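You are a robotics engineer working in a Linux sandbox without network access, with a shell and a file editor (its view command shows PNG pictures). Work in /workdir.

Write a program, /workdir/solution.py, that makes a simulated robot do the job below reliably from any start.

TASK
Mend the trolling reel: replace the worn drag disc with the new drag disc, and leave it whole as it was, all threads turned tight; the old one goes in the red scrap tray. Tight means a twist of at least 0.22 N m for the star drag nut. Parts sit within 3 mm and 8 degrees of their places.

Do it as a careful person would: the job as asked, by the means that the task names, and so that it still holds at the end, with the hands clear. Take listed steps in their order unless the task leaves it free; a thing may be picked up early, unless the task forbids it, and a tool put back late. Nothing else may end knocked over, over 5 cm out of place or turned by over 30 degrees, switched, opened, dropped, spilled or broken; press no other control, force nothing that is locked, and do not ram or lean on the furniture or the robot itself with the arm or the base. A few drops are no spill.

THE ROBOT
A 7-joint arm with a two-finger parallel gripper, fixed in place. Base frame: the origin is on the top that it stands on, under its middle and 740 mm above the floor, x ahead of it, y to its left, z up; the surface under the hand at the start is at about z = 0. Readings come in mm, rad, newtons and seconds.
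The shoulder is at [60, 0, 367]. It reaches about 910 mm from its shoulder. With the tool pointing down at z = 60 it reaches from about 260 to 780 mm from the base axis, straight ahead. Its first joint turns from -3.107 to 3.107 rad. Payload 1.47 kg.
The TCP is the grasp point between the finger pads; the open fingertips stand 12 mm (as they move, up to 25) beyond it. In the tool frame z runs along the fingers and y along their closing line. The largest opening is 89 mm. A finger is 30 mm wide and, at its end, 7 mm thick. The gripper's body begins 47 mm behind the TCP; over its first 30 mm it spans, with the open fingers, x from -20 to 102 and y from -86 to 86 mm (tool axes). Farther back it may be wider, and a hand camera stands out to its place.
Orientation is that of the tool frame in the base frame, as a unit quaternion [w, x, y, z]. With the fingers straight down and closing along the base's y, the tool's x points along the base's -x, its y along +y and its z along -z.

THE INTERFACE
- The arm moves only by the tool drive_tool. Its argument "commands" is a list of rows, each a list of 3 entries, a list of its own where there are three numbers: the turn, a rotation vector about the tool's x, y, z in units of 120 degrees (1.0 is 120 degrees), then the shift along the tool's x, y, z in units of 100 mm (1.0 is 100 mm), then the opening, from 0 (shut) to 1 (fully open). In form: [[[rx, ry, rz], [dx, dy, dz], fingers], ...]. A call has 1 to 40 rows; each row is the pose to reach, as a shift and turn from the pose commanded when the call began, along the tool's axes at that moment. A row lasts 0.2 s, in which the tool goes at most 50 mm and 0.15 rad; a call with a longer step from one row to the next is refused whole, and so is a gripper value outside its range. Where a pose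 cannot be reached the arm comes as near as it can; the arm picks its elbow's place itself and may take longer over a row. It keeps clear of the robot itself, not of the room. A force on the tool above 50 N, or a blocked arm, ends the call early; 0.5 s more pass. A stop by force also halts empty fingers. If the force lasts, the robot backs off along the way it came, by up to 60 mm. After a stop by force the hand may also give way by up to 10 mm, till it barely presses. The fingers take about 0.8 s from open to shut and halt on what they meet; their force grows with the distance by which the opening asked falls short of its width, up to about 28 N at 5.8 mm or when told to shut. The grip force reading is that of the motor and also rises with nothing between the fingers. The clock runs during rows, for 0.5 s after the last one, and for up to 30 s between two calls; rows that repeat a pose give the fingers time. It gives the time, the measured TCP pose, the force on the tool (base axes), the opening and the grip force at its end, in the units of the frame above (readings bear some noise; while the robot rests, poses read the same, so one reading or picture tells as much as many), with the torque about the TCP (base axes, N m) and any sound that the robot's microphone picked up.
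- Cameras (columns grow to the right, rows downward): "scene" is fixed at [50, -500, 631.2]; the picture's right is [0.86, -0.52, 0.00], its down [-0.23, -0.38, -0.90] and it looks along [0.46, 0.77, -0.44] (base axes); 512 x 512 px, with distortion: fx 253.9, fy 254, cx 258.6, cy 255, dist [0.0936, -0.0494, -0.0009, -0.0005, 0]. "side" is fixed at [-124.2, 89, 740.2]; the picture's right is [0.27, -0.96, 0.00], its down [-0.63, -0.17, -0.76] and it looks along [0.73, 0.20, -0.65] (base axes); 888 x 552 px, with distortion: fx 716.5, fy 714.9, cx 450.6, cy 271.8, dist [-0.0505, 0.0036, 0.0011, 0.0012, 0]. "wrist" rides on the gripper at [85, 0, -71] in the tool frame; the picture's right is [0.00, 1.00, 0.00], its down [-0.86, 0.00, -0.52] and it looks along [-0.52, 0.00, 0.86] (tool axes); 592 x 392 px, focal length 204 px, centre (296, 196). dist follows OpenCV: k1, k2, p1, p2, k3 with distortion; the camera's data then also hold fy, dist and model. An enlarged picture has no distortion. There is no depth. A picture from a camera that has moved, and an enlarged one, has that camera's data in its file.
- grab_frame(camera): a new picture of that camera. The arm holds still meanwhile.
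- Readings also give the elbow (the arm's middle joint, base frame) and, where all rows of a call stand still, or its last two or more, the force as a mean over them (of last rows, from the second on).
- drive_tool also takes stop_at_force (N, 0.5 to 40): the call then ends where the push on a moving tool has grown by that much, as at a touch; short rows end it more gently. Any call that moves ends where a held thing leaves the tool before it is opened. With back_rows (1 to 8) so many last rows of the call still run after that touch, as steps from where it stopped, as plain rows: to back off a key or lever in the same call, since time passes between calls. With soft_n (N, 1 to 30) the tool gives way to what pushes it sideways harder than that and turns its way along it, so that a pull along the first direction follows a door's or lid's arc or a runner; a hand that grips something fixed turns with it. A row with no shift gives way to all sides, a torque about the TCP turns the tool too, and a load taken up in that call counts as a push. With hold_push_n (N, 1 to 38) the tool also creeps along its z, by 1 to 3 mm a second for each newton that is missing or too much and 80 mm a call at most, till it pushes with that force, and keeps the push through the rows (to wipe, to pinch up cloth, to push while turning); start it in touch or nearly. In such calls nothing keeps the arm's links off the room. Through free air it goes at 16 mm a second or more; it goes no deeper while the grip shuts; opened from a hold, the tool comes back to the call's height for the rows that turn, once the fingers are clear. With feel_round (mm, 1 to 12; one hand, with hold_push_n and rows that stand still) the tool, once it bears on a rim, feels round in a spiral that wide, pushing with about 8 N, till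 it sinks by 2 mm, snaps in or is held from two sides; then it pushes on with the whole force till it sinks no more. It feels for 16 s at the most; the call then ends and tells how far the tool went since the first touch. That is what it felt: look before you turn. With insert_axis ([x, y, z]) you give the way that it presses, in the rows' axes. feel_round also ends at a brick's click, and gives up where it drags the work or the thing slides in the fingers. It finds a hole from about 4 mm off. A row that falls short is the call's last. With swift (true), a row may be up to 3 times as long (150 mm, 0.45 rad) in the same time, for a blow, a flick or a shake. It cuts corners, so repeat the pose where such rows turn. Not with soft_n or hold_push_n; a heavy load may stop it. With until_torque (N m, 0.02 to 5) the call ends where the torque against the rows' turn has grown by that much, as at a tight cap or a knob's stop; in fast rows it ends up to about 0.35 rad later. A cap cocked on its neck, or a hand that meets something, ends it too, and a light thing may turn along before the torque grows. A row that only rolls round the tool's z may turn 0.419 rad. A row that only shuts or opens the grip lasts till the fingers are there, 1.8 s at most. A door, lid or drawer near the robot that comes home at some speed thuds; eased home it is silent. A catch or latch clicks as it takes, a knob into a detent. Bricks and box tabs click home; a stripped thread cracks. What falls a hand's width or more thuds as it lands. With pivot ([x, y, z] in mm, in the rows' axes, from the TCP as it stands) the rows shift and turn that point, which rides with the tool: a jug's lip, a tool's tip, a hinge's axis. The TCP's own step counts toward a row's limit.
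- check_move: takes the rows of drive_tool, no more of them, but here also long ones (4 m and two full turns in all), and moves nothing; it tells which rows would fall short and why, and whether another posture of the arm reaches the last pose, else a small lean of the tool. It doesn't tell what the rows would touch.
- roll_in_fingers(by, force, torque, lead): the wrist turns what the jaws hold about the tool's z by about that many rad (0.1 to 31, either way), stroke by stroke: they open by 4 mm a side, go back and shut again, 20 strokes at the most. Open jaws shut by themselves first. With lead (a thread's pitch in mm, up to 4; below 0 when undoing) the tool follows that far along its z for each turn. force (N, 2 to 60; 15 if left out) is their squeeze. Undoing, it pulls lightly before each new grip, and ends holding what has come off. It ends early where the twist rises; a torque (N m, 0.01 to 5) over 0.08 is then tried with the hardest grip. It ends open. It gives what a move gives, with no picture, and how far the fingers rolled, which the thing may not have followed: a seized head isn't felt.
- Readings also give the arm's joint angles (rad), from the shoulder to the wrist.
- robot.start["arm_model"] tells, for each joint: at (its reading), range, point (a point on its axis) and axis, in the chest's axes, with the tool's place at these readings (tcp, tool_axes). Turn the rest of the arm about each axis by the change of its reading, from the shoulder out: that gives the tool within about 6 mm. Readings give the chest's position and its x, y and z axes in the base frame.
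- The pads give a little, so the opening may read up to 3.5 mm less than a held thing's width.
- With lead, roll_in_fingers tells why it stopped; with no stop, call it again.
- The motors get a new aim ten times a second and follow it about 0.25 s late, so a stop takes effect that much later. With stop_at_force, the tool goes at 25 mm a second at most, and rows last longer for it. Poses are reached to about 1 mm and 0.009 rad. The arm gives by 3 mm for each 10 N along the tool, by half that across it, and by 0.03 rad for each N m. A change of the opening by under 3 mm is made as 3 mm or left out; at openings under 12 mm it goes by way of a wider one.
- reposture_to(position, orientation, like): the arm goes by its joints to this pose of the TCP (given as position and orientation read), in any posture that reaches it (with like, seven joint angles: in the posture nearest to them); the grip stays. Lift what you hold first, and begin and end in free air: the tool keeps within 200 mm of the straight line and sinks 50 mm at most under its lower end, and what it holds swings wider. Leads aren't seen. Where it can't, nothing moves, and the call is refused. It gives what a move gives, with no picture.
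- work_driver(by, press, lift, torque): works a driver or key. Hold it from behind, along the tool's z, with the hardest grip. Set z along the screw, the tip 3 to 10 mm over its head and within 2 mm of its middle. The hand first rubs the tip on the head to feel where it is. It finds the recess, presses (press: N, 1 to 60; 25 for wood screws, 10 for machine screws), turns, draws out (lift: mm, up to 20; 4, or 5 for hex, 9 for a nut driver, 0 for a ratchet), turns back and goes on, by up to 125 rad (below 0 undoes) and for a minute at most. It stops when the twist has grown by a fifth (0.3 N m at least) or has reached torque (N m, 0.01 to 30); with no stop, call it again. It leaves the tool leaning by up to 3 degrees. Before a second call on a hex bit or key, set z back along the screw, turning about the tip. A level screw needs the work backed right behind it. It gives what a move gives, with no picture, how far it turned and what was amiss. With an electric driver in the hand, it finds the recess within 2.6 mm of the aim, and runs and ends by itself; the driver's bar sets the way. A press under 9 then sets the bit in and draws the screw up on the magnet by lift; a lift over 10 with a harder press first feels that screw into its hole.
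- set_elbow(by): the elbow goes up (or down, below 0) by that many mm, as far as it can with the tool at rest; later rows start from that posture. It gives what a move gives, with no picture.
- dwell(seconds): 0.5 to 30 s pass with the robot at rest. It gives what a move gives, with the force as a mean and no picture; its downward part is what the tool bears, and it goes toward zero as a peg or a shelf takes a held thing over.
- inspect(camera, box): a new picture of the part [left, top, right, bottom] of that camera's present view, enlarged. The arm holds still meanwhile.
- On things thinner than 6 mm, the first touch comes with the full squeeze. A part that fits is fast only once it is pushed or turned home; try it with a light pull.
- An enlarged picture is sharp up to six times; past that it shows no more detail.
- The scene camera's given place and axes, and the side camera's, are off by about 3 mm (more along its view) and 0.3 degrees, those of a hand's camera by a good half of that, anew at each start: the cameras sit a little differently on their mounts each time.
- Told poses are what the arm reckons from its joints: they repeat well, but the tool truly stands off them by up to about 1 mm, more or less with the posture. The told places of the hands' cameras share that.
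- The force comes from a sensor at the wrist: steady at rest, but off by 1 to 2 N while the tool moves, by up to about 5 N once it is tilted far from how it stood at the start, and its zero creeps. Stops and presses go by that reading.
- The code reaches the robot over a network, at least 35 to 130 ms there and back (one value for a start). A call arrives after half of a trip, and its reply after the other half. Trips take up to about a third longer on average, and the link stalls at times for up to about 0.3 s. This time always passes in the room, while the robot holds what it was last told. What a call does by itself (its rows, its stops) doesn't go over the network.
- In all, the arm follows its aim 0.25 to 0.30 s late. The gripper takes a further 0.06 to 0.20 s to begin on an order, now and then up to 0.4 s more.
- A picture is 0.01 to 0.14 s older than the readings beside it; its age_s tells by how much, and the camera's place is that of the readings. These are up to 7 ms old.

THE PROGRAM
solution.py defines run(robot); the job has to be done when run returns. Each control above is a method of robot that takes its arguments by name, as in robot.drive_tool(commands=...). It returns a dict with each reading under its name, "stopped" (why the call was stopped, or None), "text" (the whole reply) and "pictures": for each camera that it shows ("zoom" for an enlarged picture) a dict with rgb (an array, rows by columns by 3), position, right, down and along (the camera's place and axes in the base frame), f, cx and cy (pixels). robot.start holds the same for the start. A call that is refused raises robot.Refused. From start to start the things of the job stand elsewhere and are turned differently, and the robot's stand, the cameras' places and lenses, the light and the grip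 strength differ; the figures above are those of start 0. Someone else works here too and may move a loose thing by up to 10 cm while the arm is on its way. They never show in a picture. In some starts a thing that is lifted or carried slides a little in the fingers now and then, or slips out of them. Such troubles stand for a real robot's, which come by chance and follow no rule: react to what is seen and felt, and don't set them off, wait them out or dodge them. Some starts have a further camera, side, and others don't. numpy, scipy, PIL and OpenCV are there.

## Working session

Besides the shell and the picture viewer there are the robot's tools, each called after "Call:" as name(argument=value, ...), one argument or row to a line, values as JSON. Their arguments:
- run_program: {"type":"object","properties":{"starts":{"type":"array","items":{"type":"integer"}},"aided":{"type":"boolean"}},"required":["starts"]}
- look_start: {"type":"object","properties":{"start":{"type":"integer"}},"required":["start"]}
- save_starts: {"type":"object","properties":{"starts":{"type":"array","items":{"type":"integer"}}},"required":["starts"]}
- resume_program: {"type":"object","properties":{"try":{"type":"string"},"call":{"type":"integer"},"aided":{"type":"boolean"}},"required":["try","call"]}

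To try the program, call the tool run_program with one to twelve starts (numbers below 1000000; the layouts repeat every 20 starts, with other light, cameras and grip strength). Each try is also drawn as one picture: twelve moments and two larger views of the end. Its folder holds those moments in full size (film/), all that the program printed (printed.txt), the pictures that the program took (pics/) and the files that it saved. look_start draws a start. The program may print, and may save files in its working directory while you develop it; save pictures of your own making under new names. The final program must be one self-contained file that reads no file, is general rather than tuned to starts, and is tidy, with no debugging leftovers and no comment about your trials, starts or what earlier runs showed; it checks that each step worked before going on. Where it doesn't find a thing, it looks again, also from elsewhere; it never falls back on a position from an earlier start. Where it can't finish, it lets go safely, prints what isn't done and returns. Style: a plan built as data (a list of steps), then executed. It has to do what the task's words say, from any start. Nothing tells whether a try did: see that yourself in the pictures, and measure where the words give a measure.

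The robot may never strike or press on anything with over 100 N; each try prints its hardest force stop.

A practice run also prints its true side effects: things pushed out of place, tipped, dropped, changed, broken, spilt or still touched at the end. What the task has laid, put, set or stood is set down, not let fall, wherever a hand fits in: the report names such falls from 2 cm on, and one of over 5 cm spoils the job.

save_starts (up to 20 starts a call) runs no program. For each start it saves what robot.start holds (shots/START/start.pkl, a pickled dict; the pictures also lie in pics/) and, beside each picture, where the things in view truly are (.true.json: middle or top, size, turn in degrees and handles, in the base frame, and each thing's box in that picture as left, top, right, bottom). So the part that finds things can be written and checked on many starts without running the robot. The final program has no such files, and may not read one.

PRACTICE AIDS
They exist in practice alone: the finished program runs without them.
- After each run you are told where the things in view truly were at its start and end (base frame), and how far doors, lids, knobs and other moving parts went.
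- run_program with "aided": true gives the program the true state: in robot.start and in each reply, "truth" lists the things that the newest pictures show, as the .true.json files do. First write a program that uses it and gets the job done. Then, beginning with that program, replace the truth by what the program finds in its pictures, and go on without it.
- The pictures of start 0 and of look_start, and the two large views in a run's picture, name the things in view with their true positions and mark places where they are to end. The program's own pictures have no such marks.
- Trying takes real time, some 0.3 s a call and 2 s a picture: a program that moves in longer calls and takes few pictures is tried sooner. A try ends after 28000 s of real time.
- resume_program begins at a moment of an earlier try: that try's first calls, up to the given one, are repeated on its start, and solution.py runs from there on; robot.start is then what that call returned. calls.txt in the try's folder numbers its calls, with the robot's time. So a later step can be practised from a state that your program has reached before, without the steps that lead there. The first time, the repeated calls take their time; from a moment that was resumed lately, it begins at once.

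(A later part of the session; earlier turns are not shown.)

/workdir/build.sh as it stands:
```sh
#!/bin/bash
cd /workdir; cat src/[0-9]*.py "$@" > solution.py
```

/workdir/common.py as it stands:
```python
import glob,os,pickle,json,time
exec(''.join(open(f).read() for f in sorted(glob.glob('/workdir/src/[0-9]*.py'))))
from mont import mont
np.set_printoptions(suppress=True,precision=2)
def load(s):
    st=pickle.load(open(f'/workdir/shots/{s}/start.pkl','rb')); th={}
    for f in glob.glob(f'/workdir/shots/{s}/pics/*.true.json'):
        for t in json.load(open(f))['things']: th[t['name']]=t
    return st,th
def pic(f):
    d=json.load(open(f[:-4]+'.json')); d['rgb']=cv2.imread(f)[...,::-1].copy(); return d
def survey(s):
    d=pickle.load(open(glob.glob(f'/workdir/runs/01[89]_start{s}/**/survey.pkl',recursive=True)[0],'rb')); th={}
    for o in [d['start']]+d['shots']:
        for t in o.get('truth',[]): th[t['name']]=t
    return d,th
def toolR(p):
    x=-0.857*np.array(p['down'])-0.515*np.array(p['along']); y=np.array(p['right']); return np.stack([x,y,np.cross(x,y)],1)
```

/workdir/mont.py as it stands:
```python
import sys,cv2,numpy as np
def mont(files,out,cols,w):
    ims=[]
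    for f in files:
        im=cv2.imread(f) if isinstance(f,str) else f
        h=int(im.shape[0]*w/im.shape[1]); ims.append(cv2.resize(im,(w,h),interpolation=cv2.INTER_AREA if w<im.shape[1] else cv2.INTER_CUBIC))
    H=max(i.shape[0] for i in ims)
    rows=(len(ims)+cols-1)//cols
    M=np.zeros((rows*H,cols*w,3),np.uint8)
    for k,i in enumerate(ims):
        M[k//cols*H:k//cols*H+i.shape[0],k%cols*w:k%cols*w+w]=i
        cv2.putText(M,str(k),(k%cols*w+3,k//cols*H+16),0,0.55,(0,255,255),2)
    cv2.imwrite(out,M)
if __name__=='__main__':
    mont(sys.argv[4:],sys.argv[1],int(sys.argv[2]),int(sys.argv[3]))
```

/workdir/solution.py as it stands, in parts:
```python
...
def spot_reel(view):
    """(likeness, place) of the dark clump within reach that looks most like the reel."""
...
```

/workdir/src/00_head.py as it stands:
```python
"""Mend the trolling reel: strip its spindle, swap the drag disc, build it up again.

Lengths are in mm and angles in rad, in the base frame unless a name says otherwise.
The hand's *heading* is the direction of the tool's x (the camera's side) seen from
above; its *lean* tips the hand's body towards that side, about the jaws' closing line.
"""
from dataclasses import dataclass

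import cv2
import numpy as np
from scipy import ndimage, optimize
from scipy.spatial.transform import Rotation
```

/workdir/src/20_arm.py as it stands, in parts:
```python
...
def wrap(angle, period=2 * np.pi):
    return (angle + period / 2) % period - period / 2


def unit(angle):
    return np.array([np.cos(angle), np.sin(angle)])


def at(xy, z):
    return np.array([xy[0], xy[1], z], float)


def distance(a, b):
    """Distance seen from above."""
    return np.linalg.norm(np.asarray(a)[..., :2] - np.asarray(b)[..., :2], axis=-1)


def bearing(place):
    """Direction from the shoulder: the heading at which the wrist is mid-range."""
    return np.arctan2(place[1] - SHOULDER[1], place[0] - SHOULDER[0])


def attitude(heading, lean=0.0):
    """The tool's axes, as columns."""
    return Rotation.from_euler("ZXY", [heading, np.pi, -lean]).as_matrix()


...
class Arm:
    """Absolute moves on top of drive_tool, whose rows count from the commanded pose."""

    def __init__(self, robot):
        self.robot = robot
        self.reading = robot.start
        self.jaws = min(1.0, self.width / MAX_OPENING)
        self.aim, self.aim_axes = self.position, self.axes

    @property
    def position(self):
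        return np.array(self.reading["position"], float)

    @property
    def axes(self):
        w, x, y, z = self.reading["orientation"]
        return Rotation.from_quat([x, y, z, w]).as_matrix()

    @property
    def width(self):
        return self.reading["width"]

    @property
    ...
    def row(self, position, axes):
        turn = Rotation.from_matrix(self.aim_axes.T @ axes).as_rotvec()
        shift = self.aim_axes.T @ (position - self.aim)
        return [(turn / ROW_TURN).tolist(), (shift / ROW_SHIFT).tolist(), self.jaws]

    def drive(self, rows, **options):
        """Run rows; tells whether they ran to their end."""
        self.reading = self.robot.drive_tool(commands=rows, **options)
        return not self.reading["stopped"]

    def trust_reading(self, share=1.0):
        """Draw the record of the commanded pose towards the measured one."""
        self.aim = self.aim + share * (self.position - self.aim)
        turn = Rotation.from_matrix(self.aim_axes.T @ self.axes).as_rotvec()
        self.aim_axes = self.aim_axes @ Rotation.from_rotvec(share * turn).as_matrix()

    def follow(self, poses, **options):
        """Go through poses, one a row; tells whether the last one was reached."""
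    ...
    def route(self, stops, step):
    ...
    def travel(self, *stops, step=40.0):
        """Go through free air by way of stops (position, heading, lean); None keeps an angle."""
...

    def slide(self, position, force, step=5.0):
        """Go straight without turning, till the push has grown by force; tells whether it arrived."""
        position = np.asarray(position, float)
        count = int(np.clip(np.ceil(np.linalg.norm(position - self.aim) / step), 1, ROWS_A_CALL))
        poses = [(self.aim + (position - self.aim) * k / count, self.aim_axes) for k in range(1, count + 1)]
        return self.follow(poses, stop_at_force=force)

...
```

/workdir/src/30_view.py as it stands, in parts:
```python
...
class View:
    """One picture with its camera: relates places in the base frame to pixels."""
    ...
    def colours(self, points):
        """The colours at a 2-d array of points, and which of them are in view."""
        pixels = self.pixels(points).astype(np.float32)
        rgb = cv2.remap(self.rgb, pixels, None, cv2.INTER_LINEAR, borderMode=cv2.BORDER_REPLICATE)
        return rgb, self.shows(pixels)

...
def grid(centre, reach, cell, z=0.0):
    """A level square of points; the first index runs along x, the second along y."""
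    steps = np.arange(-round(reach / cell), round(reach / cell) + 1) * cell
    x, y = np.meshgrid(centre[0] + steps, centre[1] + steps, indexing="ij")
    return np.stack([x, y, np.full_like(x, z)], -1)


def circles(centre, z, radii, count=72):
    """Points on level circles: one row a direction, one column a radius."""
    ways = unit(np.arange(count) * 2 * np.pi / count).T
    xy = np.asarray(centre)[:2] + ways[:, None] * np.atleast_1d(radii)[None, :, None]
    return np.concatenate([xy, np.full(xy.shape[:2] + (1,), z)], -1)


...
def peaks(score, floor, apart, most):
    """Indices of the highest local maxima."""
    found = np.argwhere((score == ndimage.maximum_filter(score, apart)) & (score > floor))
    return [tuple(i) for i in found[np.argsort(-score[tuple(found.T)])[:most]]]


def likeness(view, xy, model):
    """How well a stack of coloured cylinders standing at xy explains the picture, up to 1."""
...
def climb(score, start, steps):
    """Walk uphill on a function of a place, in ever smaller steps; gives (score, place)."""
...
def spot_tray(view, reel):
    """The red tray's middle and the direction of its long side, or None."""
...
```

```bash
cd /workdir; cat > src/10_const.py <<'E'
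SHOULDER = np.array([60.0, 0.0])
MAX_REACH = 760.0
MAX_OPENING = 89.0
ROW_TURN, ROW_SHIFT, ROWS_A_CALL = np.radians(120), 100.0, 36
CAMERA_OUT = 85.0        # the hand camera's place along the tool's x
FINGERS_BELOW = 0.06     # the fingers show below this slope in the hand camera

SURVEY_HEIGHT = 380.0    # of the TCP, over everything on the table
CLEAR_HEIGHT = 145.0     # what is above this passes over the spindle
SPINDLE_TOP = 127.0
DISC_LEAN = np.radians(30)  # upright, the palm would meet the spindle before a disc is home
PITCH, THREAD_TURNS = 1.25, 6.0
TIGHT = 0.4              # N m, with a margin over the 0.22 asked for
TRAY_SIZE, TRAY_RIM, TRAY_FLOOR = (90.0, 110.0), 22.0, 4.0
TABLE = (160, 139, 102)


@dataclass(frozen=True)
class Part:
    name: str
    seat: float      # height of its middle in the whole reel
    height: float
    radius: float
    width: float     # between the jaws
    hold: tuple      # its middle in the tool frame when it is held
    rim: tuple       # (radius, foot, top) of its clearest round outline, above its underside
    looks: tuple     # cylinders (radius, foot, top, colour) above its underside, from the bottom up
    lean: float = 0.0
    sides: int = 0   # ways in which the jaws can take it; 0 for any


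CAP = Part("spindle cap", 127, 16, 8, 16, (0, 0, 19.5), (8, 0, 12),
           ((8, 0, 15, (150, 45, 40)),))
NUT = Part("star drag nut", 107, 14, 22, 42, (0, 0, 18.5), (12, 12, 14),
           ((22, 0, 14, (115, 100, 75)), (13, 0, 14, (35, 33, 30))), sides=6)
SLEEVE = Part("spacer sleeve", 93, 14, 10, 20, (0, 0, 20.3), (10, 0, 14),
              ((10, 0, 14, (150, 148, 140)), (5, 14, 14, (90, 85, 70))))
RING = Part("pressure ring", 82, 8, 16, 31, (0, 0, 22.4), (15.6, 0, 8),
            ((16, 0, 8, (125, 122, 115)), (5, 8, 8, (100, 88, 65))))
SPOOL = Part("reel spool", 63, 46, 50, 36, (0, 0, 29.5), (50, 22, 26),
             ((50, 0, 26, (125, 100, 40)), (18, 26, 38, (120, 85, 25)), (5, 38, 38, (40, 30, 10))), sides=2)
WORN_DISC = Part("worn drag disc", 37, 6, 24, 46.5, (5, 0, 17.2), (23.4, 0, 6),
                 ((23.4, 0, 6, (60, 42, 28)),), lean=DISC_LEAN)
NEW_DISC = Part("new drag disc", 37, 6, 24, 46.5, (5.8, 0, 18.6), (23.4, 0, 6),
                ((23.4, 0, 6, (175, 140, 90)), (5, 6, 6, (90, 58, 35))), lean=DISC_LEAN)

STAND_RADIUS, STAND_TOP = 34.0, 14.0
STAND_MODEL = [(50, 0, 0, TABLE), (STAND_RADIUS, 0, 6, (90, 60, 38)), (23.4, 14, 20, (175, 140, 90)),
               (5, 20, 24, (90, 58, 35))]
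REEL_MODEL = [
    (110, 0, 0, TABLE), (68, 0, 18, (93, 64, 38)), (56, 18, 34, (32, 23, 14)),
    (50, 40, 43, (50, 42, 15)), (44, 43, 62, (64, 78, 30)), (50, 62, 66, (125, 103, 50)),
    (18, 66, 78, (110, 79, 28)), (16, 78, 86, (112, 97, 68)), (10, 86, 100, (132, 124, 112)),
    (17, 100, 114, (68, 58, 47)), (8, 119, 135, (142, 62, 48)),
]

E
cat >> src/30_view.py <<'E'

def outline(view, xy, radius, foot, top):
    """How sharply the picture changes across the outline of an upright cylinder at xy."""
    points = circles(xy, top, [radius - 1.0, radius + 1.0])
    near = (points[:, 1, :2] - points[:, 0, :2]) @ (view.origin[:2] - xy) > 2.0 * radius
    points[near, :, 2] = foot
    rgb, shown = view.colours(points)
    return np.mean(np.sqrt(np.linalg.norm(rgb[:, 0] - rgb[:, 1], axis=-1)) * shown.all(1))


def centre_on(view, guess, reach, radius, foot, top):
    """The exact place of an upright cylinder that stands within reach of the guess."""
    def score(xy):
        return outline(view, xy, radius, foot, top)

    return climb(score, max(grid(guess, reach, 1.5)[..., :2].reshape(-1, 2), key=score), (0.8, 0.3, 0.1))[1]


def spokes(view, xy, top):
    """The star nut's six dark spokes as a complex number whose angle is six times theirs."""
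    light = view.colours(circles(xy, top - 2, [16, 18, 20]))[0].max(-1).mean(1)
    return -(light * np.exp(6j * np.linspace(0, 2 * np.pi, len(light), endpoint=False))).mean() / (light.std() + 1)


def knobs(view, xy, top):
    """The spool's two white knobs as a complex number whose angle is twice theirs."""
    blue = view.colours(circles(xy, top, [36, 38, 40], 180))[0][..., 2].mean(1)
    white = np.maximum(blue - (np.median(blue) + blue.max()) / 2, 0)
    return (white * np.exp(2j * np.linspace(0, 2 * np.pi, len(white), endpoint=False))).sum() / (white.sum() + 1e-6)


def spot_stand(view, around, reach):
    """(likeness, place) of the new disc on its stand."""
    points = grid(around, reach, 4.0, 10.0)
    rgb, shown = view.colours(points)
    light = np.log(rgb.mean(-1) + 10)
    radii = distance(grid((0, 0), 48, 4.0), (0, 0))
    ring, rest = abs(radii - 30) < 4, (abs(radii - 14) < 6) | (abs(radii - 44) < 4)
    ringed = ndimage.correlate(light, rest / rest.sum() - ring / ring.sum()) * shown
    return max((climb(lambda xy: likeness(view, xy, STAND_MODEL), points[index][:2], (4, 1.5))
                for index in peaks(ringed, 0.05, 5, 25)), key=lambda spot: spot[0], default=(0.0, None))


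def bare_table(view, points, cell):
    """Which of these points show smooth wood of the table's colour."""
    rgb, shown = view.colours(points)
    logs = ndimage.gaussian_filter(np.log(rgb + 10), (0.7, 0.7, 0))
    smooth = shown & (np.hypot(*np.gradient(logs, cell, axis=(0, 1))).max(-1) < 0.021)
    tint = np.stack([logs[..., 0] - logs[..., 1], logs[..., 1] - logs[..., 2], logs.mean(-1)], -1)
    wooden = smooth & (tint[..., 1] > 0.15)
    if not wooden.any():
        return wooden
    tint -= np.median(tint[wooden], axis=0)
    return smooth & (abs(tint[..., 0]) < 0.06) & (tint[..., 1] > -0.22) & (tint[..., 2] > -0.7)


class Bench:
    """A map of the table around the reel: how far each place is from things in the way."""

    CELL, REACH = 4.0, 520.0

    def __init__(self, views, reel):
        points = grid(reel, self.REACH, self.CELL)
        self.corner = points[0, 0, :2]
        bare = np.any([bare_table(view, points, self.CELL) for view in views], axis=0)
        labels = ndimage.label(ndimage.binary_opening(bare, iterations=2))[0]
        bare = labels == np.argmax(np.bincount(labels[distance(points, reel) < 250], minlength=2)[1:]) + 1
        bare |= ~ndimage.binary_opening(~bare, iterations=2)
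        self.low = self.spread(~bare)
        core = self.spread(bare | (distance(points, reel) < 125)) > 75
        self.tall = np.maximum(self.spread(core) - 75, 0)
        self.things = {}

    def spread(self, mask):
        return ndimage.distance_transform_edt(~mask) * self.CELL

    def room(self, points, but=None):
        """How far, seen from above, points are from the nearest thing that reaches up to them."""
        points = np.atleast_2d(points)
        index = ((points[:, :2] - self.corner) / self.CELL).T
        low, tall = (ndimage.map_coordinates(field, index, order=1) for field in (self.low, self.tall))
        gaps = [np.where(points[:, 2] < 32, low, tall)]
        gaps += [np.where(points[:, 2] < top + 8, distance(points, xy) - radius, np.inf)
                 for name, (xy, radius, top) in self.things.items() if name != but]
        return np.min(gaps, axis=0)

E
cat > t6.py <<'E'
from common import *
ims=[]
for s in range(20,40):
    d,th=survey(s); c=np.array(th['spindle cap']['centre'][:2]); yaw=np.radians(th['reel spool']['yaw'])
    vs=[View(o['pictures']['wrist'],True) for o in d['shots'][:3]]
    B=Bench(vs,c); P=grid(c,520,4.0)
    img=np.zeros(P.shape,np.float32); n=0
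    for v in vs: rgb,sh=v.colours(P); img+=rgb*sh[...,None]; n=n+sh
    img/=np.maximum(n,1)[...,None]
    img[B.low>0]*=[0.6,1,0.6]; img[B.tall==0]*=[0.4,0.4,1]
    ok=(B.low>55)&(B.tall>125)&(distance(P,(0,0))>320)&(distance(P,SHOULDER)<680)&(distance(P,c)<320)
    img[ok]=[0,255,0]
    ims.append(img[::-1,::-1,::-1].astype(np.uint8))
    allv=vs+[View(d['start']['pictures'][k]) for k in ('scene',)]
    t=time.time()
    st=[spot_stand(v,c,330) for v in allv]; tr=[spot_tray(v,c) for v in allv]; T=th['red scrap tray inside']
    k=np.mean([knobs(View(o['pictures']['wrist'],True),c,86) for o in d['shots'][3:]])
    print(s,['%.2f/%d'%(q,distance(p,th['new drag disc']['centre'])) if p is not None else None for q,p in st],[None if x is None else (round(float(distance(x[0],T['top']))),round(np.degrees(wrap(x[1]-np.radians(T['yaw']),np.pi)))) for x in tr],'knob %.2f %.1f'%(abs(k),np.degrees(wrap(np.angle(k)/2-yaw,np.pi))),'%.1f'%(time.time()-t))
mont(ims,'v/m.png',5,330)
E
python3 t6.py
```

```text
20 ['0.78/3', '0.73/3', '0.83/2', '0.72/7'] [None, None, (3, -1), (14, 89)] knob 0.98 0.2 1.4
21 ['0.82/3', '0.29/381', '0.82/4', '0.72/6'] [None, None, (9, 1), (11, 3)] knob 0.98 0.2 1.5
22 ['0.82/3', '0.76/3', '0.81/1', '0.83/2'] [None, None, (7, 0), (5, 1)] knob 0.98 0.2 1.5
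23 ['0.82/4', '0.74/3', '0.83/1', '0.79/1'] [None, None, (5, 0), (4, 0)] knob 0.98 -0.3 1.5
24 ['0.82/1', '0.76/4', '0.83/1', '0.70/4'] [None, None, (6, 0), (9, 1)] knob 0.98 0.1 1.5
25 ['0.86/0', '0.76/2', '0.80/0', '0.69/4'] [(5, 0), None, None, (14, 0)] knob 0.98 -0.1 1.4
26 ['0.84/2', '0.78/2', '0.80/1', '0.85/2'] [(6, 0), None, (13, 7), (4, 0)] knob 0.98 0.1 1.5
27 ['0.83/1', '0.76/1', '0.79/0', '0.73/8'] [None, None, (19, 2), (7, -1)] knob 0.98 -0.2 1.5
28 ['0.80/5', '0.75/2', '0.78/1', '0.76/5'] [None, None, (10, 0), (20, 0)] knob 0.98 -0.2 1.4
29 ['0.80/4', '0.75/7', '0.81/1', '0.72/5'] [None, None, (5, 0), (6, 0)] knob 0.98 0.8 1.4
30 ['0.80/2', '0.83/0', '0.30/274', '0.76/4'] [None, (6, 1), None, (1, -1)] knob 0.98 0.4 1.4
31 ['0.82/3', '0.73/3', '0.81/1', '0.67/9'] [None, None, (7, -1), (5, 0)] knob 0.98 0.2 1.3
32 ['0.82/2', '0.76/0', '0.81/2', '0.68/8'] [None, None, (8, 0), (12, 1)] knob 0.98 0.2 1.3
33 ['0.78/3', '0.74/1', '0.83/3', '0.73/8'] [None, None, (7, 0), (4, 0)] knob 0.98 0.1 1.4
34 ['0.31/517', '0.74/1', '0.76/2', '0.78/5'] [None, None, (2, -1), (4, -1)] knob 0.98 0.0 1.4
35 ['0.81/2', '0.77/0', '0.84/3', '0.69/7'] [None, None, (10, 1), (29, 89)] knob 0.98 -0.0 1.3
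36 ['0.83/2', '0.75/2', '0.80/1', '0.67/6'] [None, None, (9, 0), (13, -1)] knob 0.98 -0.2 1.5
37 ['0.81/1', '0.80/1', '0.82/0', '0.72/8'] [None, None, (4, -1), (4, -1)] knob 0.98 -0.2 1.5
38 ['0.82/2', '0.77/1', '0.81/1', '0.68/4'] [None, None, (22, -16), (14, 2)] knob 0.98 -0.3 1.6
39 ['0.78/1', '0.72/1', '0.81/5', '0.74/3'] [None, None, (12, -1), (18, 0)] knob 0.98 -0.1 1.3
```

View /workdir/v/m.png

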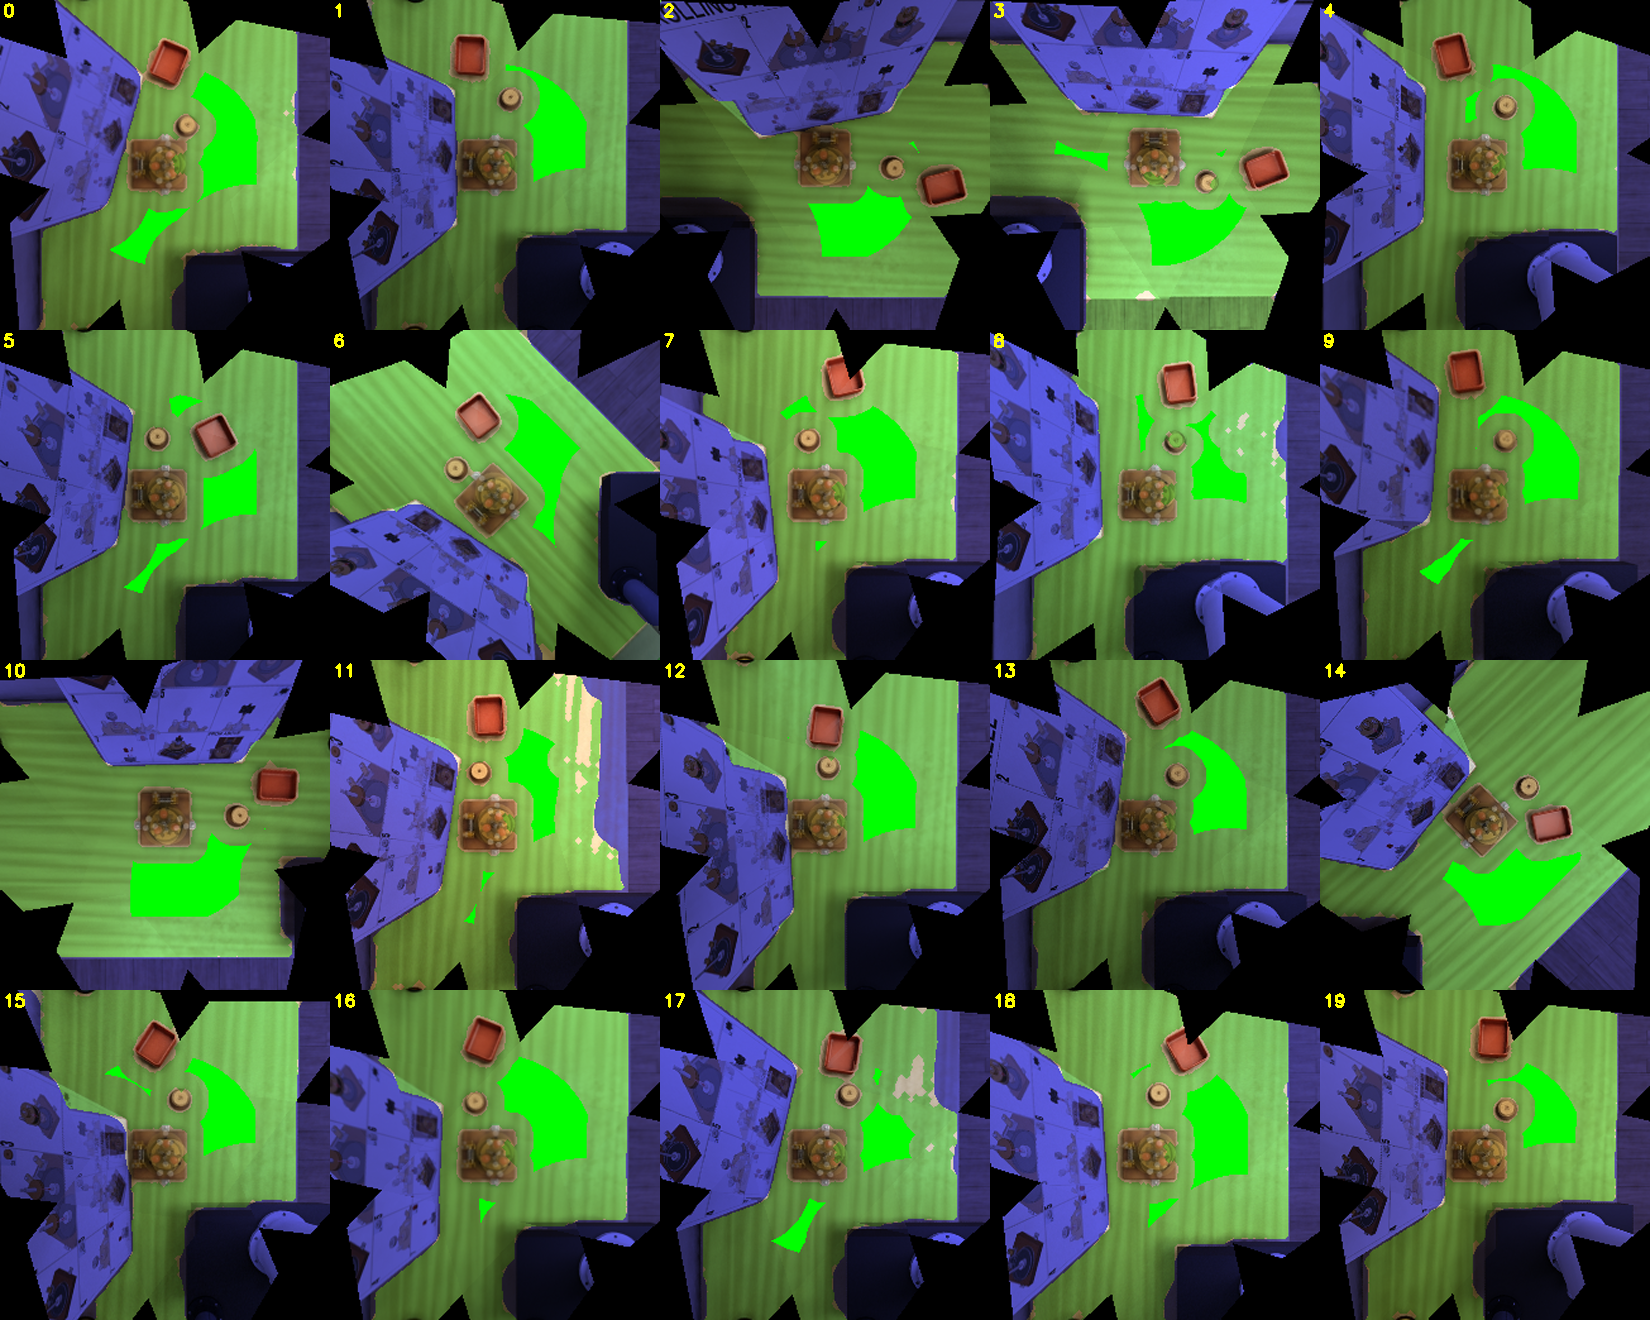

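```bash
cd /workdir; ls src; wc -l src/*; tail -32 src/30_view.py; ls runs | tail -3
```

```text
00_head.py
10_const.py
20_arm.py
30_view.py
   13 src/00_head.py
   56 src/10_const.py
  146 src/20_arm.py
  224 src/30_view.py
  439 total


class Bench:
    """A map of the table around the reel: how far each place is from things in the way."""

    CELL, REACH = 4.0, 520.0

    def __init__(self, views, reel):
        points = grid(reel, self.REACH, self.CELL)
        self.corner = points[0, 0, :2]
        bare = np.any([bare_table(view, points, self.CELL) for view in views], axis=0)
        labels = ndimage.label(ndimage.binary_opening(bare, iterations=2))[0]
        bare = labels == np.argmax(np.bincount(labels[distance(points, reel) < 250], minlength=2)[1:]) + 1
        bare |= ~ndimage.binary_opening(~bare, iterations=2)
        self.low = self.spread(~bare)
        core = self.spread(bare | (distance(points, reel) < 125)) > 75
        self.tall = np.maximum(self.spread(core) - 75, 0)
        self.things = {}

    def spread(self, mask):
        return ndimage.distance_transform_edt(~mask) * self.CELL

    def room(self, points, but=None):
        """How far, seen from above, points are from the nearest thing that reaches up to them."""
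        points = np.atleast_2d(points)
        index = ((points[:, :2] - self.corner) / self.CELL).T
        low, tall = (ndimage.map_coordinates(field, index, order=1) for field in (self.low, self.tall))
        gaps = [np.where(points[:, 2] < 32, low, tall)]
        gaps += [np.where(points[:, 2] < top + 8, distance(points, xy) - radius, np.inf)
                 for name, (xy, radius, top) in self.things.items() if name != but]
        return np.min(gaps, axis=0)

019_start37
019_start38
019_start39
```

```bash
cd /workdir; python3 - <<'E'
s=open('src/20_arm.py').read()
a=s.index('    def slide(self')
s=s[:a]+'''    def can_reach(self, position, heading, lean):
        poses = self.route([(at(position, self.aim[2]), heading, lean)], 400.0)[::-4][::-1]
        rows = [self.row(*pose) for pose in poses + [(position, poses[-1][1])]]
        return "would fall short" not in self.robot.check_move(commands=rows)

    def slide(self, position, force, gently=0.0):
        """Go straight till the push has grown by force, the last mm gently; tells whether it arrived."""
        way = np.asarray(position, float) - self.aim
        length = max(np.linalg.norm(way), 1e-6)
        brisk = max(length - gently, 0.0)
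        marks = np.concatenate([np.linspace(0, brisk, int(np.ceil(brisk / 5)) + 1)[1:],
                                np.linspace(brisk, length, int(np.ceil((length - brisk) / 1.5)) + 1)[1:]])
        return self.follow([(self.aim + way * mark / length, self.aim_axes) for mark in marks], stop_at_force=force)

    def rise(self, by, force, gently=0.0):
        return self.slide(self.aim + (0, 0, by), force, gently)

    def roll(self, by, rise=0.0, step=0.4, **options):
        """Turn the upright hand, anticlockwise from above; tells whether it went all the way."""
        count = int(np.ceil(abs(by) / step - 1e-6)) or 1
        rows = [[[0, 0, -by * k / count / ROW_TURN], [0, 0, -rise * k / count / ROW_SHIFT], self.jaws]
                for k in range(1, count + 1)]
        if not self.drive(rows + rows[-1:], **options):
            self.trust_reading()
            return False
        self.aim = self.aim + (0, 0, rise)
        self.aim_axes = self.aim_axes @ Rotation.from_rotvec([0, 0, -by]).as_matrix()
        return True

    def press(self, force, **options):
        """Bear straight down with this force."""
        self.drive([self.row(self.aim, self.aim_axes)] * 3, hold_push_n=force,
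                   insert_axis=(-self.aim_axes[2]).tolist(), **options)
        self.trust_reading()

    def set_jaws(self, opening):
        """The opening for the rows to come."""
        self.jaws = float(np.clip(opening / MAX_OPENING, 0.0, 1.0))

    def grip(self, opening):
        self.set_jaws(opening)
        self.drive([self.row(self.aim, self.aim_axes)])

    def tuck_elbow(self):
        """Bring the elbow back over the line from shoulder to hand, with the hand where it is."""
        joints, ahead = self.reading["joint angles"], bearing(self.position)
        swing = (np.array(self.reading["elbow"][:2]) - SHOULDER) @ unit(ahead + np.pi / 2)
        if abs(swing) > 45 or abs(joints[2]) > 0.6:
            with suppress(self.robot.Refused):
                self.reading = self.robot.reposture_to(
                    position=self.reading["position"], orientation=self.reading["orientation"],
                    like=[ahead, 0, 0, joints[3], 0, joints[5], ahead - self.heading])
                self.trust_reading()


'''
s=s.replace('''    @property
    def heading(self):''','''    @property
    def twist(self):
        return self.reading["ft_torque"][2]

    @property
    def heading(self):''')
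open('src/20_arm.py','w').write(s)
s=open('src/00_head.py').read()
s=s.replace('from dataclasses','from contextlib import suppress\nfrom dataclasses').replace('import ndimage, optimize','import ndimage')
open('src/00_head.py','w').write(s)
E
cat > src/40_job.py <<'E'

# ---------------------------------------------------------------- the job


class Trouble(Exception):
    """A step did not come off as it should; it may be tried again."""


@dataclass
class Place:
    xy: np.ndarray
    foot: float                # height of the part's underside
    turn: float = 0.0          # direction of its spokes or knobs
    on_spindle: bool = False
    fast: bool = False         # screwed or pushed on


def hand_points(opening):
    """The corners of the hand that come nearest to things, in the tool frame."""
    side = [(x, y, z) for x in (-15, 15) for y, z in ((opening / 2 + 7, 23), (opening / 2 + 30, -15), (86, -47))]
    side += [(60, 25, -47), (102, 25, -47), (130, 25, -71)]
    return np.array([(x, sign * y, z) for x, y, z in side for sign in (-1, 1)], float)


class Job:
    def __init__(self, robot):
        self.robot, self.arm = robot, Arm(robot)
        self.camera_shift = np.zeros(3)  # the hand camera's true place less its told one, in the tool frame
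        self.spindle = self.knob_line = self.bench = self.tray = None
        self.places = {}
        self.held, self.held_turn = None, 0.0
        self.nut_turns = 0.0             # how far the nut is undone

    # ---- moving

    @property
    def cruise(self):
        """The TCP's height at which the hand and its load pass over the reel."""
        return CLEAR_HEIGHT + max(20.0, self.held.hold[2] + self.held.height / 2 if self.held else 0.0)

    @property
    def held_middle(self):
        return self.arm.position + self.arm.axes @ self.held.hold

    def go(self, position, heading, lean=0.0):
        """Up, across and down to a pose."""
        arm, height = self.arm, max(self.cruise, position[2])
        stops = [(at(arm.aim, height), None, None)] if arm.aim[2] < height - 3 else []
        stops += [(at(position, height), heading, lean)] + [(position, heading, lean)] * bool(position[2] < height)
        arrived = arm.travel(*stops)
        self.check_load()
        if not arrived:
            raise Trouble("the arm did not get where it was sent")

    def check_load(self):
        """Raise if the held part has left the fingers."""
        part, arm = self.held, self.arm
        if part and arm.reading["stopped"] and arm.width > part.width - 6:
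            arm.grip(0)
        if part and arm.width < part.width - 6:
            middle = self.held_middle
            self.held = None
            if not self.places[part].fast:
                self.places[part] = Place(middle[:2], 0.0, self.places[part].turn)
                if distance(middle, self.spindle) < 4 and middle[2] - part.height / 2 < SPINDLE_TOP:
                    self.places[part] = self.seat(part)
            raise Trouble(f"the {part.name} slipped out of the fingers")

    def pose_for(self, part, xy, foot, heading):
        """Where the TCP is when the part, held, stands so."""
        return at(xy, foot + part.height / 2) - attitude(heading, part.lean) @ part.hold

    def heading_for(self, part, xy, foot, headings=None):
        """The heading that leaves the hand most room at this place, within the arm's reach."""
        ahead = bearing(xy)

        def cost(heading):
            axes, tcp = attitude(heading, part.lean), self.pose_for(part, xy, foot, heading)
            room = self.bench.room(tcp + hand_points(part.width + JAW_PLAY) @ axes.T, but=part.name)
            wrist = distance(tcp - 250 * axes[:, 2], SHOULDER)
            return (np.sum(np.maximum(25 - room, 0) ** 2) + 0.05 * np.sum(np.maximum(90 - room, 0) ** 2) * bool(part.lean)
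                    + 60 * (heading - ahead) ** 2 + (max(wrist - 620, 0) + max(300 - wrist, 0)) ** 2)

        if headings is None:
            headings = ahead + np.radians(np.arange(-120, 121, 15))
        options = sorted((h for h in ahead + wrap(np.asarray(headings) - ahead) if abs(h - ahead) < 2.2), key=cost)
        for heading in options:
            if not part.lean or self.arm.can_reach(self.pose_for(part, xy, foot, heading), heading, part.lean):
                return heading
        raise Trouble(f"the {part.name} is out of reach")

    def heading_at_reel(self, part, preferred):
        """Discs are taken from the open side; the rest with the jaws clear of the spool's knobs."""
        if part.lean:
            return self.heading_for(part, self.spindle, part.seat - part.height / 2)
        ahead = bearing(self.spindle)
        heading = preferred + wrap(self.knob_line - preferred, np.pi)
        return heading if abs(wrap(heading - ahead)) < 2.2 else heading + np.pi

    # ---- looking

    def hand_view(self):
        picture = self.robot.grab_frame(camera="wrist")["pictures"]["wrist"]
        return View(picture, hand=True, shift=self.arm.axes @ self.camera_shift)

    def fixed_views(self):
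        names = [name for name in self.robot.start["pictures"] if name != "wrist"]
        return [View(self.robot.grab_frame(camera=name)["pictures"][name]) for name in names]

    def look(self, xy, height, turn=0.0, beyond=20.0):
        """A picture from nearly straight above xy."""
        heading = bearing(xy) + turn
        self.go(at(xy - (CAMERA_OUT - beyond) * unit(heading), height), heading)
        return self.hand_view()

    def find_reel(self):
        arm = self.arm
        views = [View(picture, hand=name == "wrist") for name, picture in self.robot.start["pictures"].items()]
        for ahead in (None, 0.7, 1.4, 0.0, -0.7, -1.4):
            if ahead is not None:
                self.go(at(SHOULDER + 420 * unit(ahead), SURVEY_HEIGHT), ahead)
                views = [self.hand_view()] + self.fixed_views()
            score, xy = max((spot_reel(view) for view in views), key=lambda spot: spot[0])
            if score > 0.5:
                self.spindle = xy
                break
        else:
            raise Trouble("the reel is not to be seen")
        roll = np.clip(arm.heading - bearing(arm.position), -2.0, 2.0)
        arm.set_jaws(MAX_OPENING)
        self.go(at(xy, SURVEY_HEIGHT), bearing(xy) + roll)
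        self.go(at(xy, SURVEY_HEIGHT), bearing(xy))
        arm.tuck_elbow()

    def map_bench(self):
        """Map the free table, and note where the tray and the new disc are."""
        views = []
        for turn in (0.0, THIRD, -THIRD):
            self.go(at(self.spindle, SURVEY_HEIGHT), bearing(self.spindle) + turn)
            views.append(self.hand_view())
        views += self.fixed_views()
        self.bench = Bench(views, self.spindle)
        score, stand = max((spot_stand(view, self.spindle, 400) for view in views), key=lambda spot: spot[0])
        trays = [tray for tray in (spot_tray(view, self.spindle) for view in views) if tray]
        if score < 0.55 or not trays:
            raise Trouble("the new disc or the tray is not to be seen")
        self.note(NEW_DISC, Place(stand, STAND_TOP))
        self.tray = trays[0]

    def measure_reel(self):
        """Views of the cap from three sides give the spindle's place and the hand camera's error."""
        self.camera_shift = np.zeros(3)
        views, axes = [], []
        for turn in (-THIRD, 0.0, THIRD):
            views.append(self.look(self.spindle, 250.0, turn))
            axes.append(self.arm.axes)
        seen = np.concatenate([centre_on(view, self.spindle, 20, CAP.rim[0], *CAP.seat - 8 + np.array(CAP.rim[1:]))
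                               for view in views])
        terms = np.vstack([np.hstack([np.eye(2), -tool[:2, :2]]) for tool in axes])
        fit = np.linalg.lstsq(terms, seen, rcond=None)[0]
        if np.abs(terms @ fit - seen).max() > 1.0:
            raise Trouble("the views of the cap do not agree")
        self.spindle, self.camera_shift = fit[:2], at(fit[2:], 0)
        for view, tool in zip(views, axes):
            view.origin += tool @ self.camera_shift
        line = np.angle(sum(knobs(view, self.spindle, SPOOL.seat + SPOOL.height / 2) for view in views)) / 2
        self.knob_line = bearing(self.spindle) + wrap(line - bearing(self.spindle), np.pi)
        self.places.update({part: self.seat(part) for part in (CAP, NUT, SLEEVE, RING, SPOOL, WORN_DISC)})
        self.places[CAP].fast = self.places[NUT].fast = True
        self.places[NUT].turn = np.angle(sum(spokes(view, self.spindle, NUT.seat + 7) for view in views)) / 6
        self.bench.things["reel"] = (self.spindle, 50.0, SPINDLE_TOP)

    def seat(self, part):
        return Place(self.spindle, part.seat - part.height / 2, self.knob_line, on_spindle=True)

    def note(self, part, place):
        self.places[part] = place
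        self.bench.things.pop(part.name, None)
        if not place.on_spindle:
            self.bench.things[part.name] = (place.xy, part.radius, place.foot + part.height)

    def find(self, part):
        """Look at where a part was left and note where it is now."""
        place = self.places[part]
        view = self.look(place.xy, self.cruise, beyond=max(20.0, part.radius - 15))
        radius, foot, top = part.rim
        xy = centre_on(view, place.xy, 14, radius, place.foot + foot, place.foot + top)
        turn = place.turn
        if part is NUT:
            turn = np.angle(spokes(view, xy, place.foot + part.height)) / 6
        if part is SPOOL:
            turn += wrap(np.angle(knobs(view, xy, place.foot + part.height)) / 2 - turn, np.pi)
        self.note(part, Place(xy, place.foot, turn))

    def find_tray(self):
        for height, turn in ((210.0, 0.0), (330.0, 0.0), (330.0, 1.5), (330.0, -1.5)):
            tray = spot_tray(self.look(self.tray[0], height, turn, beyond=60.0), self.spindle)
            if tray:
                self.tray = tray
                return
        raise Trouble("the tray is not to be seen")

    # ---- taking

    def grasp(self, part):
        arm = self.arm
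        if self.held is part:
            return
        if not self.places[part].on_spindle:
            arm.set_jaws(MAX_OPENING)
            self.find(part)
        place = self.places[part]
        if place.on_spindle and part is not NUT:
            heading = self.heading_at_reel(part, self.knob_line)
        else:
            ways = place.turn + np.arange(part.sides) * 2 * np.pi / part.sides if part.sides else None
            heading = self.heading_for(part, place.xy, place.foot, ways)
        pose = self.pose_for(part, place.xy, place.foot, heading)
        arm.set_jaws(part.width + JAW_PLAY)
        self.go(at(pose, self.cruise if place.on_spindle else pose[2] + 28), heading, part.lean)
        if not arm.slide(pose, 5, gently=5):
            if arm.position[2] > pose[2] + 3:
                raise Trouble(f"the fingers met something above the {part.name}")
            arm.rise(1.0, 10)
        arm.grip(0)
        if abs(arm.width - part.width) > 4:
            raise Trouble(f"the fingers shut on {arm.width:.0f} mm, not on the {part.name}")
        self.held, self.held_turn = part, place.turn - heading

    def comes_away(self, part, pull):
        """Pull on the held part; if it stays, go back."""
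        start = self.arm.aim
        free = self.arm.rise(6, pull, gently=6)
        self.check_load()
        if not free:
            self.arm.follow([(start, self.arm.aim_axes)] * 2)
        return free

    def pull_off(self, part):
        if self.places[part].fast:
            self.arm.rise(22, 40, gently=22)
            self.check_load()
            if self.held_middle[2] < part.seat + 15:
                raise Trouble(f"the {part.name} does not come off")
            self.places[part].fast = False

    def regrip_nut(self, way):
        """Open, roll back for a half-turn stroke this way (1 undoes), and shut on the spokes again."""
        arm = self.arm
        start = bearing(self.spindle) - way * np.pi / 2
        back = start + wrap(arm.heading - start, np.pi / 3) - arm.heading
        if abs(back) > 0.1:
            arm.grip(NUT.width + JAW_PLAY)
            arm.roll(back)
            arm.grip(0)
        if abs(arm.width - NUT.width) > 4:
            raise Trouble("the fingers lost the nut's spokes")

    def turn_nut(self, by, **options):
        """Turn the held nut along its thread; tells whether it went all the way."""
        arm, before = self.arm, self.arm.heading
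        done = arm.roll(by, PITCH * by / (2 * np.pi), **options)
        self.nut_turns += (arm.heading - before) / (2 * np.pi)
        self.places[NUT].turn = arm.heading
        self.places[NUT].foot = NUT.seat - NUT.height / 2 + PITCH * np.clip(self.nut_turns, 0, THREAD_TURNS)
        return done

    def unscrew(self, part):
        while self.places[part].fast:
            self.regrip_nut(1)
            if not self.turn_nut(np.pi) or self.nut_turns > 2 * THREAD_TURNS:
                raise Trouble("the nut does not come undone")
            if self.nut_turns > THREAD_TURNS - 0.7 and self.comes_away(part, 4):
                self.places[part].fast = False

    def lift(self, part):
        """Draw the part straight up, off the spindle or its peg."""
        arm = self.arm
        rise = self.cruise - arm.aim[2] if self.places[part].on_spindle else 15.0
        clear = rise < 1 or arm.rise(rise, 10)
        self.check_load()
        if not clear:
            raise Trouble(f"the {part.name} sticks")
        self.bench.things.pop(part.name, None)

    # ---- putting

    def let_go(self, place, play=JAW_PLAY):
        part, self.held = self.held, None
        self.arm.grip(part.width + play)
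        self.note(part, place)
        self.arm.travel((at(self.arm.aim, self.cruise), None, None))

    def parking_place(self, part):
        """The nearest bit of bare table with room for the part and for the hand."""
        points = grid(self.spindle, 300, 8.0).reshape(-1, 3)
        lacks = [max(60, part.radius + 45) - self.bench.room(points, but=part.name),
                 125 - self.bench.room(points + (0, 0, 200)),
                 165 + part.radius - distance(points, self.spindle), distance(points, self.spindle) - 300,
                 330 - distance(points, (0, 0)), distance(points, SHOULDER) - 660]
        cost = distance(points, self.spindle) + 20 * np.maximum(lacks, 0).sum(0)
        return points[np.argmin(cost), :2]

    def park(self, part):
        xy = self.parking_place(part)
        heading = self.heading_for(part, xy, 0.0)
        self.go(self.pose_for(part, xy, 28.0, heading), heading, part.lean)
        touched = not self.arm.slide(self.pose_for(part, xy, -7.0, heading), 3, gently=14)
        self.check_load()
        if not touched or self.held_middle[2] - part.height / 2 > 8:
            self.bench.things[f"unknown {len(self.bench.things)}"] = (xy, 20.0, 25.0)
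            raise Trouble("the table is not clear there")
        self.let_go(Place(xy, 0.0, heading + self.held_turn))

    def scrap(self, part):
        """Lower the disc into the tray with the hand upright, and look that it lies there."""
        arm = self.arm
        self.find_tray()
        xy, length = self.tray
        heading = bearing(xy) + wrap(length + np.pi / 2 - bearing(xy), np.pi)
        pose = at(xy, TRAY_FLOOR) - attitude(heading) @ part.hold
        self.go(pose + (0, 0, 45), heading)
        touched = not arm.slide(pose, 3, gently=22)
        self.check_load()
        if not touched or arm.position[2] > pose[2] + 22:
            raise Trouble("the tray's floor was not felt")
        self.let_go(Place(xy, TRAY_FLOOR), play=10)

    def thread_on(self, part):
        """Lower the part down the spindle, feeling for the hole wherever it catches."""
        arm = self.arm
        heading = self.heading_at_reel(part, self.knob_line - self.held_turn)
        rest = part.seat + {NUT: PITCH * THREAD_TURNS, CAP: 4.0}.get(part, 0.0)
        self.go(self.pose_for(part, self.spindle, CLEAR_HEIGHT - 5, heading), heading, part.lean)
        for _ in range(4):
            touched = not arm.rise(rest - 6 - self.held_middle[2], 4, gently=10)
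            self.check_load()
            if touched and self.held_middle[2] < rest + 5:
                self.note(part, Place(self.spindle, rest - part.height / 2, arm.heading + self.held_turn, True))
                return
            if not touched:
                break
            arm.press(6, feel_round=4)
            self.check_load()
            arm.rise(2, 10)
        raise Trouble(f"the {part.name} does not go down the spindle")

    def leave(self, part):
        self.let_go(self.places[part])

    def screw_on(self, part):
        """Start the nut on its thread and run it down till it seats."""
        arm, place = self.arm, self.places[part]
        if not place.fast:
            self.nut_turns = THREAD_TURNS
            for _ in range(4):
                self.regrip_nut(-1)
                arm.follow([(arm.aim - (0, 0, 1.0), arm.aim_axes)])
                self.turn_nut(-np.pi, until_torque=0.15)
                arm.follow([(arm.aim + (0, 0, 1.0), arm.aim_axes)])
                if not self.comes_away(part, 4):
                    place.fast = True
                    break
                arm.rise(-10, 3, gently=10)
                self.nut_turns = THREAD_TURNS
            else:
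                raise Trouble("the nut does not take its thread")
        while self.nut_turns > -3:
            self.regrip_nut(-1)
            if not self.turn_nut(-np.pi, until_torque=0.15):
                break
        if abs(self.nut_turns) > 1.5:
            raise Trouble(f"the nut stopped {self.nut_turns:.1f} turns from its seat")

    def tighten(self, part):
        for _ in range(3):
            self.arm.grip(NUT.width + JAW_PLAY)
            slack = self.arm.twist
            self.arm.grip(0)
            self.regrip_nut(-1)
            if not self.turn_nut(-0.8, step=0.03, until_torque=TIGHT) and abs(self.arm.twist - slack) > 0.75 * TIGHT:
                return
        raise Trouble("the nut does not come tight")

    def push_home(self, part):
        self.arm.press(38, feel_round=3)
        self.check_load()
        if self.held_middle[2] > part.seat + 2:
            raise Trouble(f"the {part.name} is not home")
        self.arm.follow([(self.arm.aim + (0, 0, 11.0), self.arm.aim_axes)] * 0)

    def withdraw(self):
        self.arm.set_jaws(MAX_OPENING)
        self.go(at(self.spindle, 300.0), bearing(self.spindle))

    def recover(self):
        """After trouble: hold on to a loose part, let go of anything else, and rise clear."""
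        arm = self.arm
        if self.held and self.places[self.held].fast:
            self.held = None
        if not self.held:
            arm.grip(min(arm.width + JAW_PLAY, MAX_OPENING))
        if arm.aim[2] < self.cruise:
            arm.rise(self.cruise - arm.aim[2], 15)

E
cat > src/50_plan.py <<'E'

# ---------------------------------------------------------------- the plan

TRIES = 4
STRIP = (Job.grasp, Job.lift, Job.park)
FIT = (Job.grasp, Job.lift, Job.thread_on, Job.leave)

# (what is to be done, the part that it concerns, the actions that do it)
PLAN = [
    ("find the reel", None, (Job.find_reel,)),
    ("find the tray, the new disc and free table", None, (Job.map_bench,)),
    ("measure the reel", None, (Job.measure_reel,)),
    ("take off the cap", CAP, (Job.grasp, Job.pull_off, Job.lift, Job.park)),
    ("take off the nut", NUT, (Job.grasp, Job.unscrew, Job.lift, Job.park)),
    ("take off the sleeve", SLEEVE, STRIP),
    ("take off the pressure ring", RING, STRIP),
    ("take off the spool", SPOOL, STRIP),
    ("put the worn disc in the tray", WORN_DISC, (Job.grasp, Job.lift, Job.scrap)),
    ("fit the new disc", NEW_DISC, FIT),
    ("fit the spool", SPOOL, FIT),
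    ("fit the pressure ring", RING, FIT),
    ("fit the sleeve", SLEEVE, FIT),
    ("screw the nut tight", NUT, (Job.grasp, Job.lift, Job.thread_on, Job.screw_on, Job.tighten, Job.leave)),
    ("push on the cap", CAP, (Job.grasp, Job.lift, Job.thread_on, Job.push_home, Job.leave)),
    ("move the hand clear", None, (Job.withdraw,)),
]


def carry_out(job, title, part, actions):
    """Do one step, trying again after trouble; tells whether it is done."""
    for _ in range(TRIES):
        try:
            for action in actions:
                action(job, part) if part else action(job)
            return True
        except (Trouble, job.robot.Refused) as trouble:
            print(f"{title}: {trouble}")
            job.recover()
    return False


def run(robot):
    job = Job(robot)
    for index, step in enumerate(PLAN):
        if not carry_out(job, *step):
            print("Not done:", "; ".join(title for title, *_ in PLAN[index:]))
            return
    print("The reel is mended.")
E
python3 - <<'E'
s=open('/workdir/src/10_const.py').read()
s=s.replace("PITCH, THREAD_TURNS","JAW_PLAY = 14.0          # the jaws open this much wider than a part\nTHIRD = 2 * np.pi / 3\nPITCH, THREAD_TURNS")
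open('/workdir/src/10_const.py','w').write(s)
E
cat > dev.py <<'E'


# ======== development hooks
_log = open("log.txt", "w")
_STD = ('clock', 'position', 'orientation', 'wrist_force', 'ft_torque', 'width', 'grip_force', 'joint angles', 'elbow', 'chest', 'joints allow', 'mean force')
def _w(*a):
    print(*a, file=_log, flush=True)
class _Spy:
    def __init__(s, robot):
        s._r = robot; s.start = robot.start; s.Refused = robot.Refused; s.n = 0; s.pics = 0
    def __getattr__(s, name):
        f = getattr(s._r, name)
        def call(**k):
            try:
                o = f(**k)
            except s.Refused as e:
                _w("   REFUSED", name, e); raise
            s.n += 1
            opts = {a: (round(b, 2) if isinstance(b, float) else b) for a, b in k.items() if a not in ("commands", "insert_axis", "position", "orientation", "like")}
            line = "%4d %s%s %s" % (s.n, name[:5], len(k["commands"]) if "commands" in k else "", " ".join("%s=%s" % (a[:7], b) for a, b in opts.items()))
            if "position" in o:
                line += " t%.0f p%s F%s Tz%.2f w%.1f j3,7 %.1f %.1f" % (o["clock"], o["position"], o["wrist_force"], o["ft_torque"][2], o["width"], o["joint angles"][2], o["joint angles"][6])
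            if name in ("grab_frame", "inspect"):
                line += " | " + "; ".join("%s %s y%.0f t%.0f" % (t["name"].split()[-1] if "disc" not in t["name"] else t["name"][:4], [int(x) for x in t["centre"]], t["yaw"], t["tilt"]) for t in o.get("truth", []) if "centre" in t and t["name"] != "leaflet")
                if "truth" in o:
                    import json
                    json.dump(o["truth"], open("truth_%03d.json" % s.n, "w"))
            else:
                extra = [l[:230] for l in o["text"].split("\n") if not l.startswith(_STD)]
                if extra: line += " | " + " / ".join(extra)
            _w(line.replace(", ", ","))
            return o
        return call
def _traced(name):
    f = getattr(Job, name)
    def g(self, *a, **k):
        r = f(self, *a, **k)
        if name == "find": _w("   FOUND", a[0].name, self.places[a[0]].xy.round(1), "foot", self.places[a[0]].foot, "turn %.0f" % np.degrees(self.places[a[0]].turn))
        if name == "find_tray": _w("   TRAY", self.tray[0].round(1), "%.0f" % np.degrees(self.tray[1]))
        if name in ("heading_for",): _w("   HEADING %.0f (bearing %.0f)" % (np.degrees(r), np.degrees(bearing(a[1]))))
        return r
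    setattr(Job, name, g)
for _n in ("find", "find_tray", "heading_for"): _traced(_n)
_carry = carry_out
def carry_out(job, title, part, actions):
    _w("==", title)
    ok = _carry(job, title, part, actions)
    if title.startswith("measure"): _w("   spindle", job.spindle.round(2), "shift", job.camera_shift.round(2), "knobs %.1f" % np.degrees(job.knob_line))
    if part is NUT: _w("   nut_turns %.2f" % job.nut_turns)
    if part is not None and "truth" in job.robot.start: job.robot.grab_frame(camera="wrist")
    return ok
_recover = Job.recover
def _rec(self):
    import sys
    _w("!! TROUBLE", sys.exc_info()[1])
    self.robot.grab_frame(camera="wrist"); self.robot.grab_frame(camera="scene")
    _recover(self)
Job.recover = _rec
_run = run
def run(robot):
    _run(_Spy(robot))
E
./build.sh dev.py; python3 -c "import ast;ast.parse(open('solution.py').read())"; python3 -m pyflakes solution.py 2>&1 | head
```

```text
python3.13: No module named pyflakes
```

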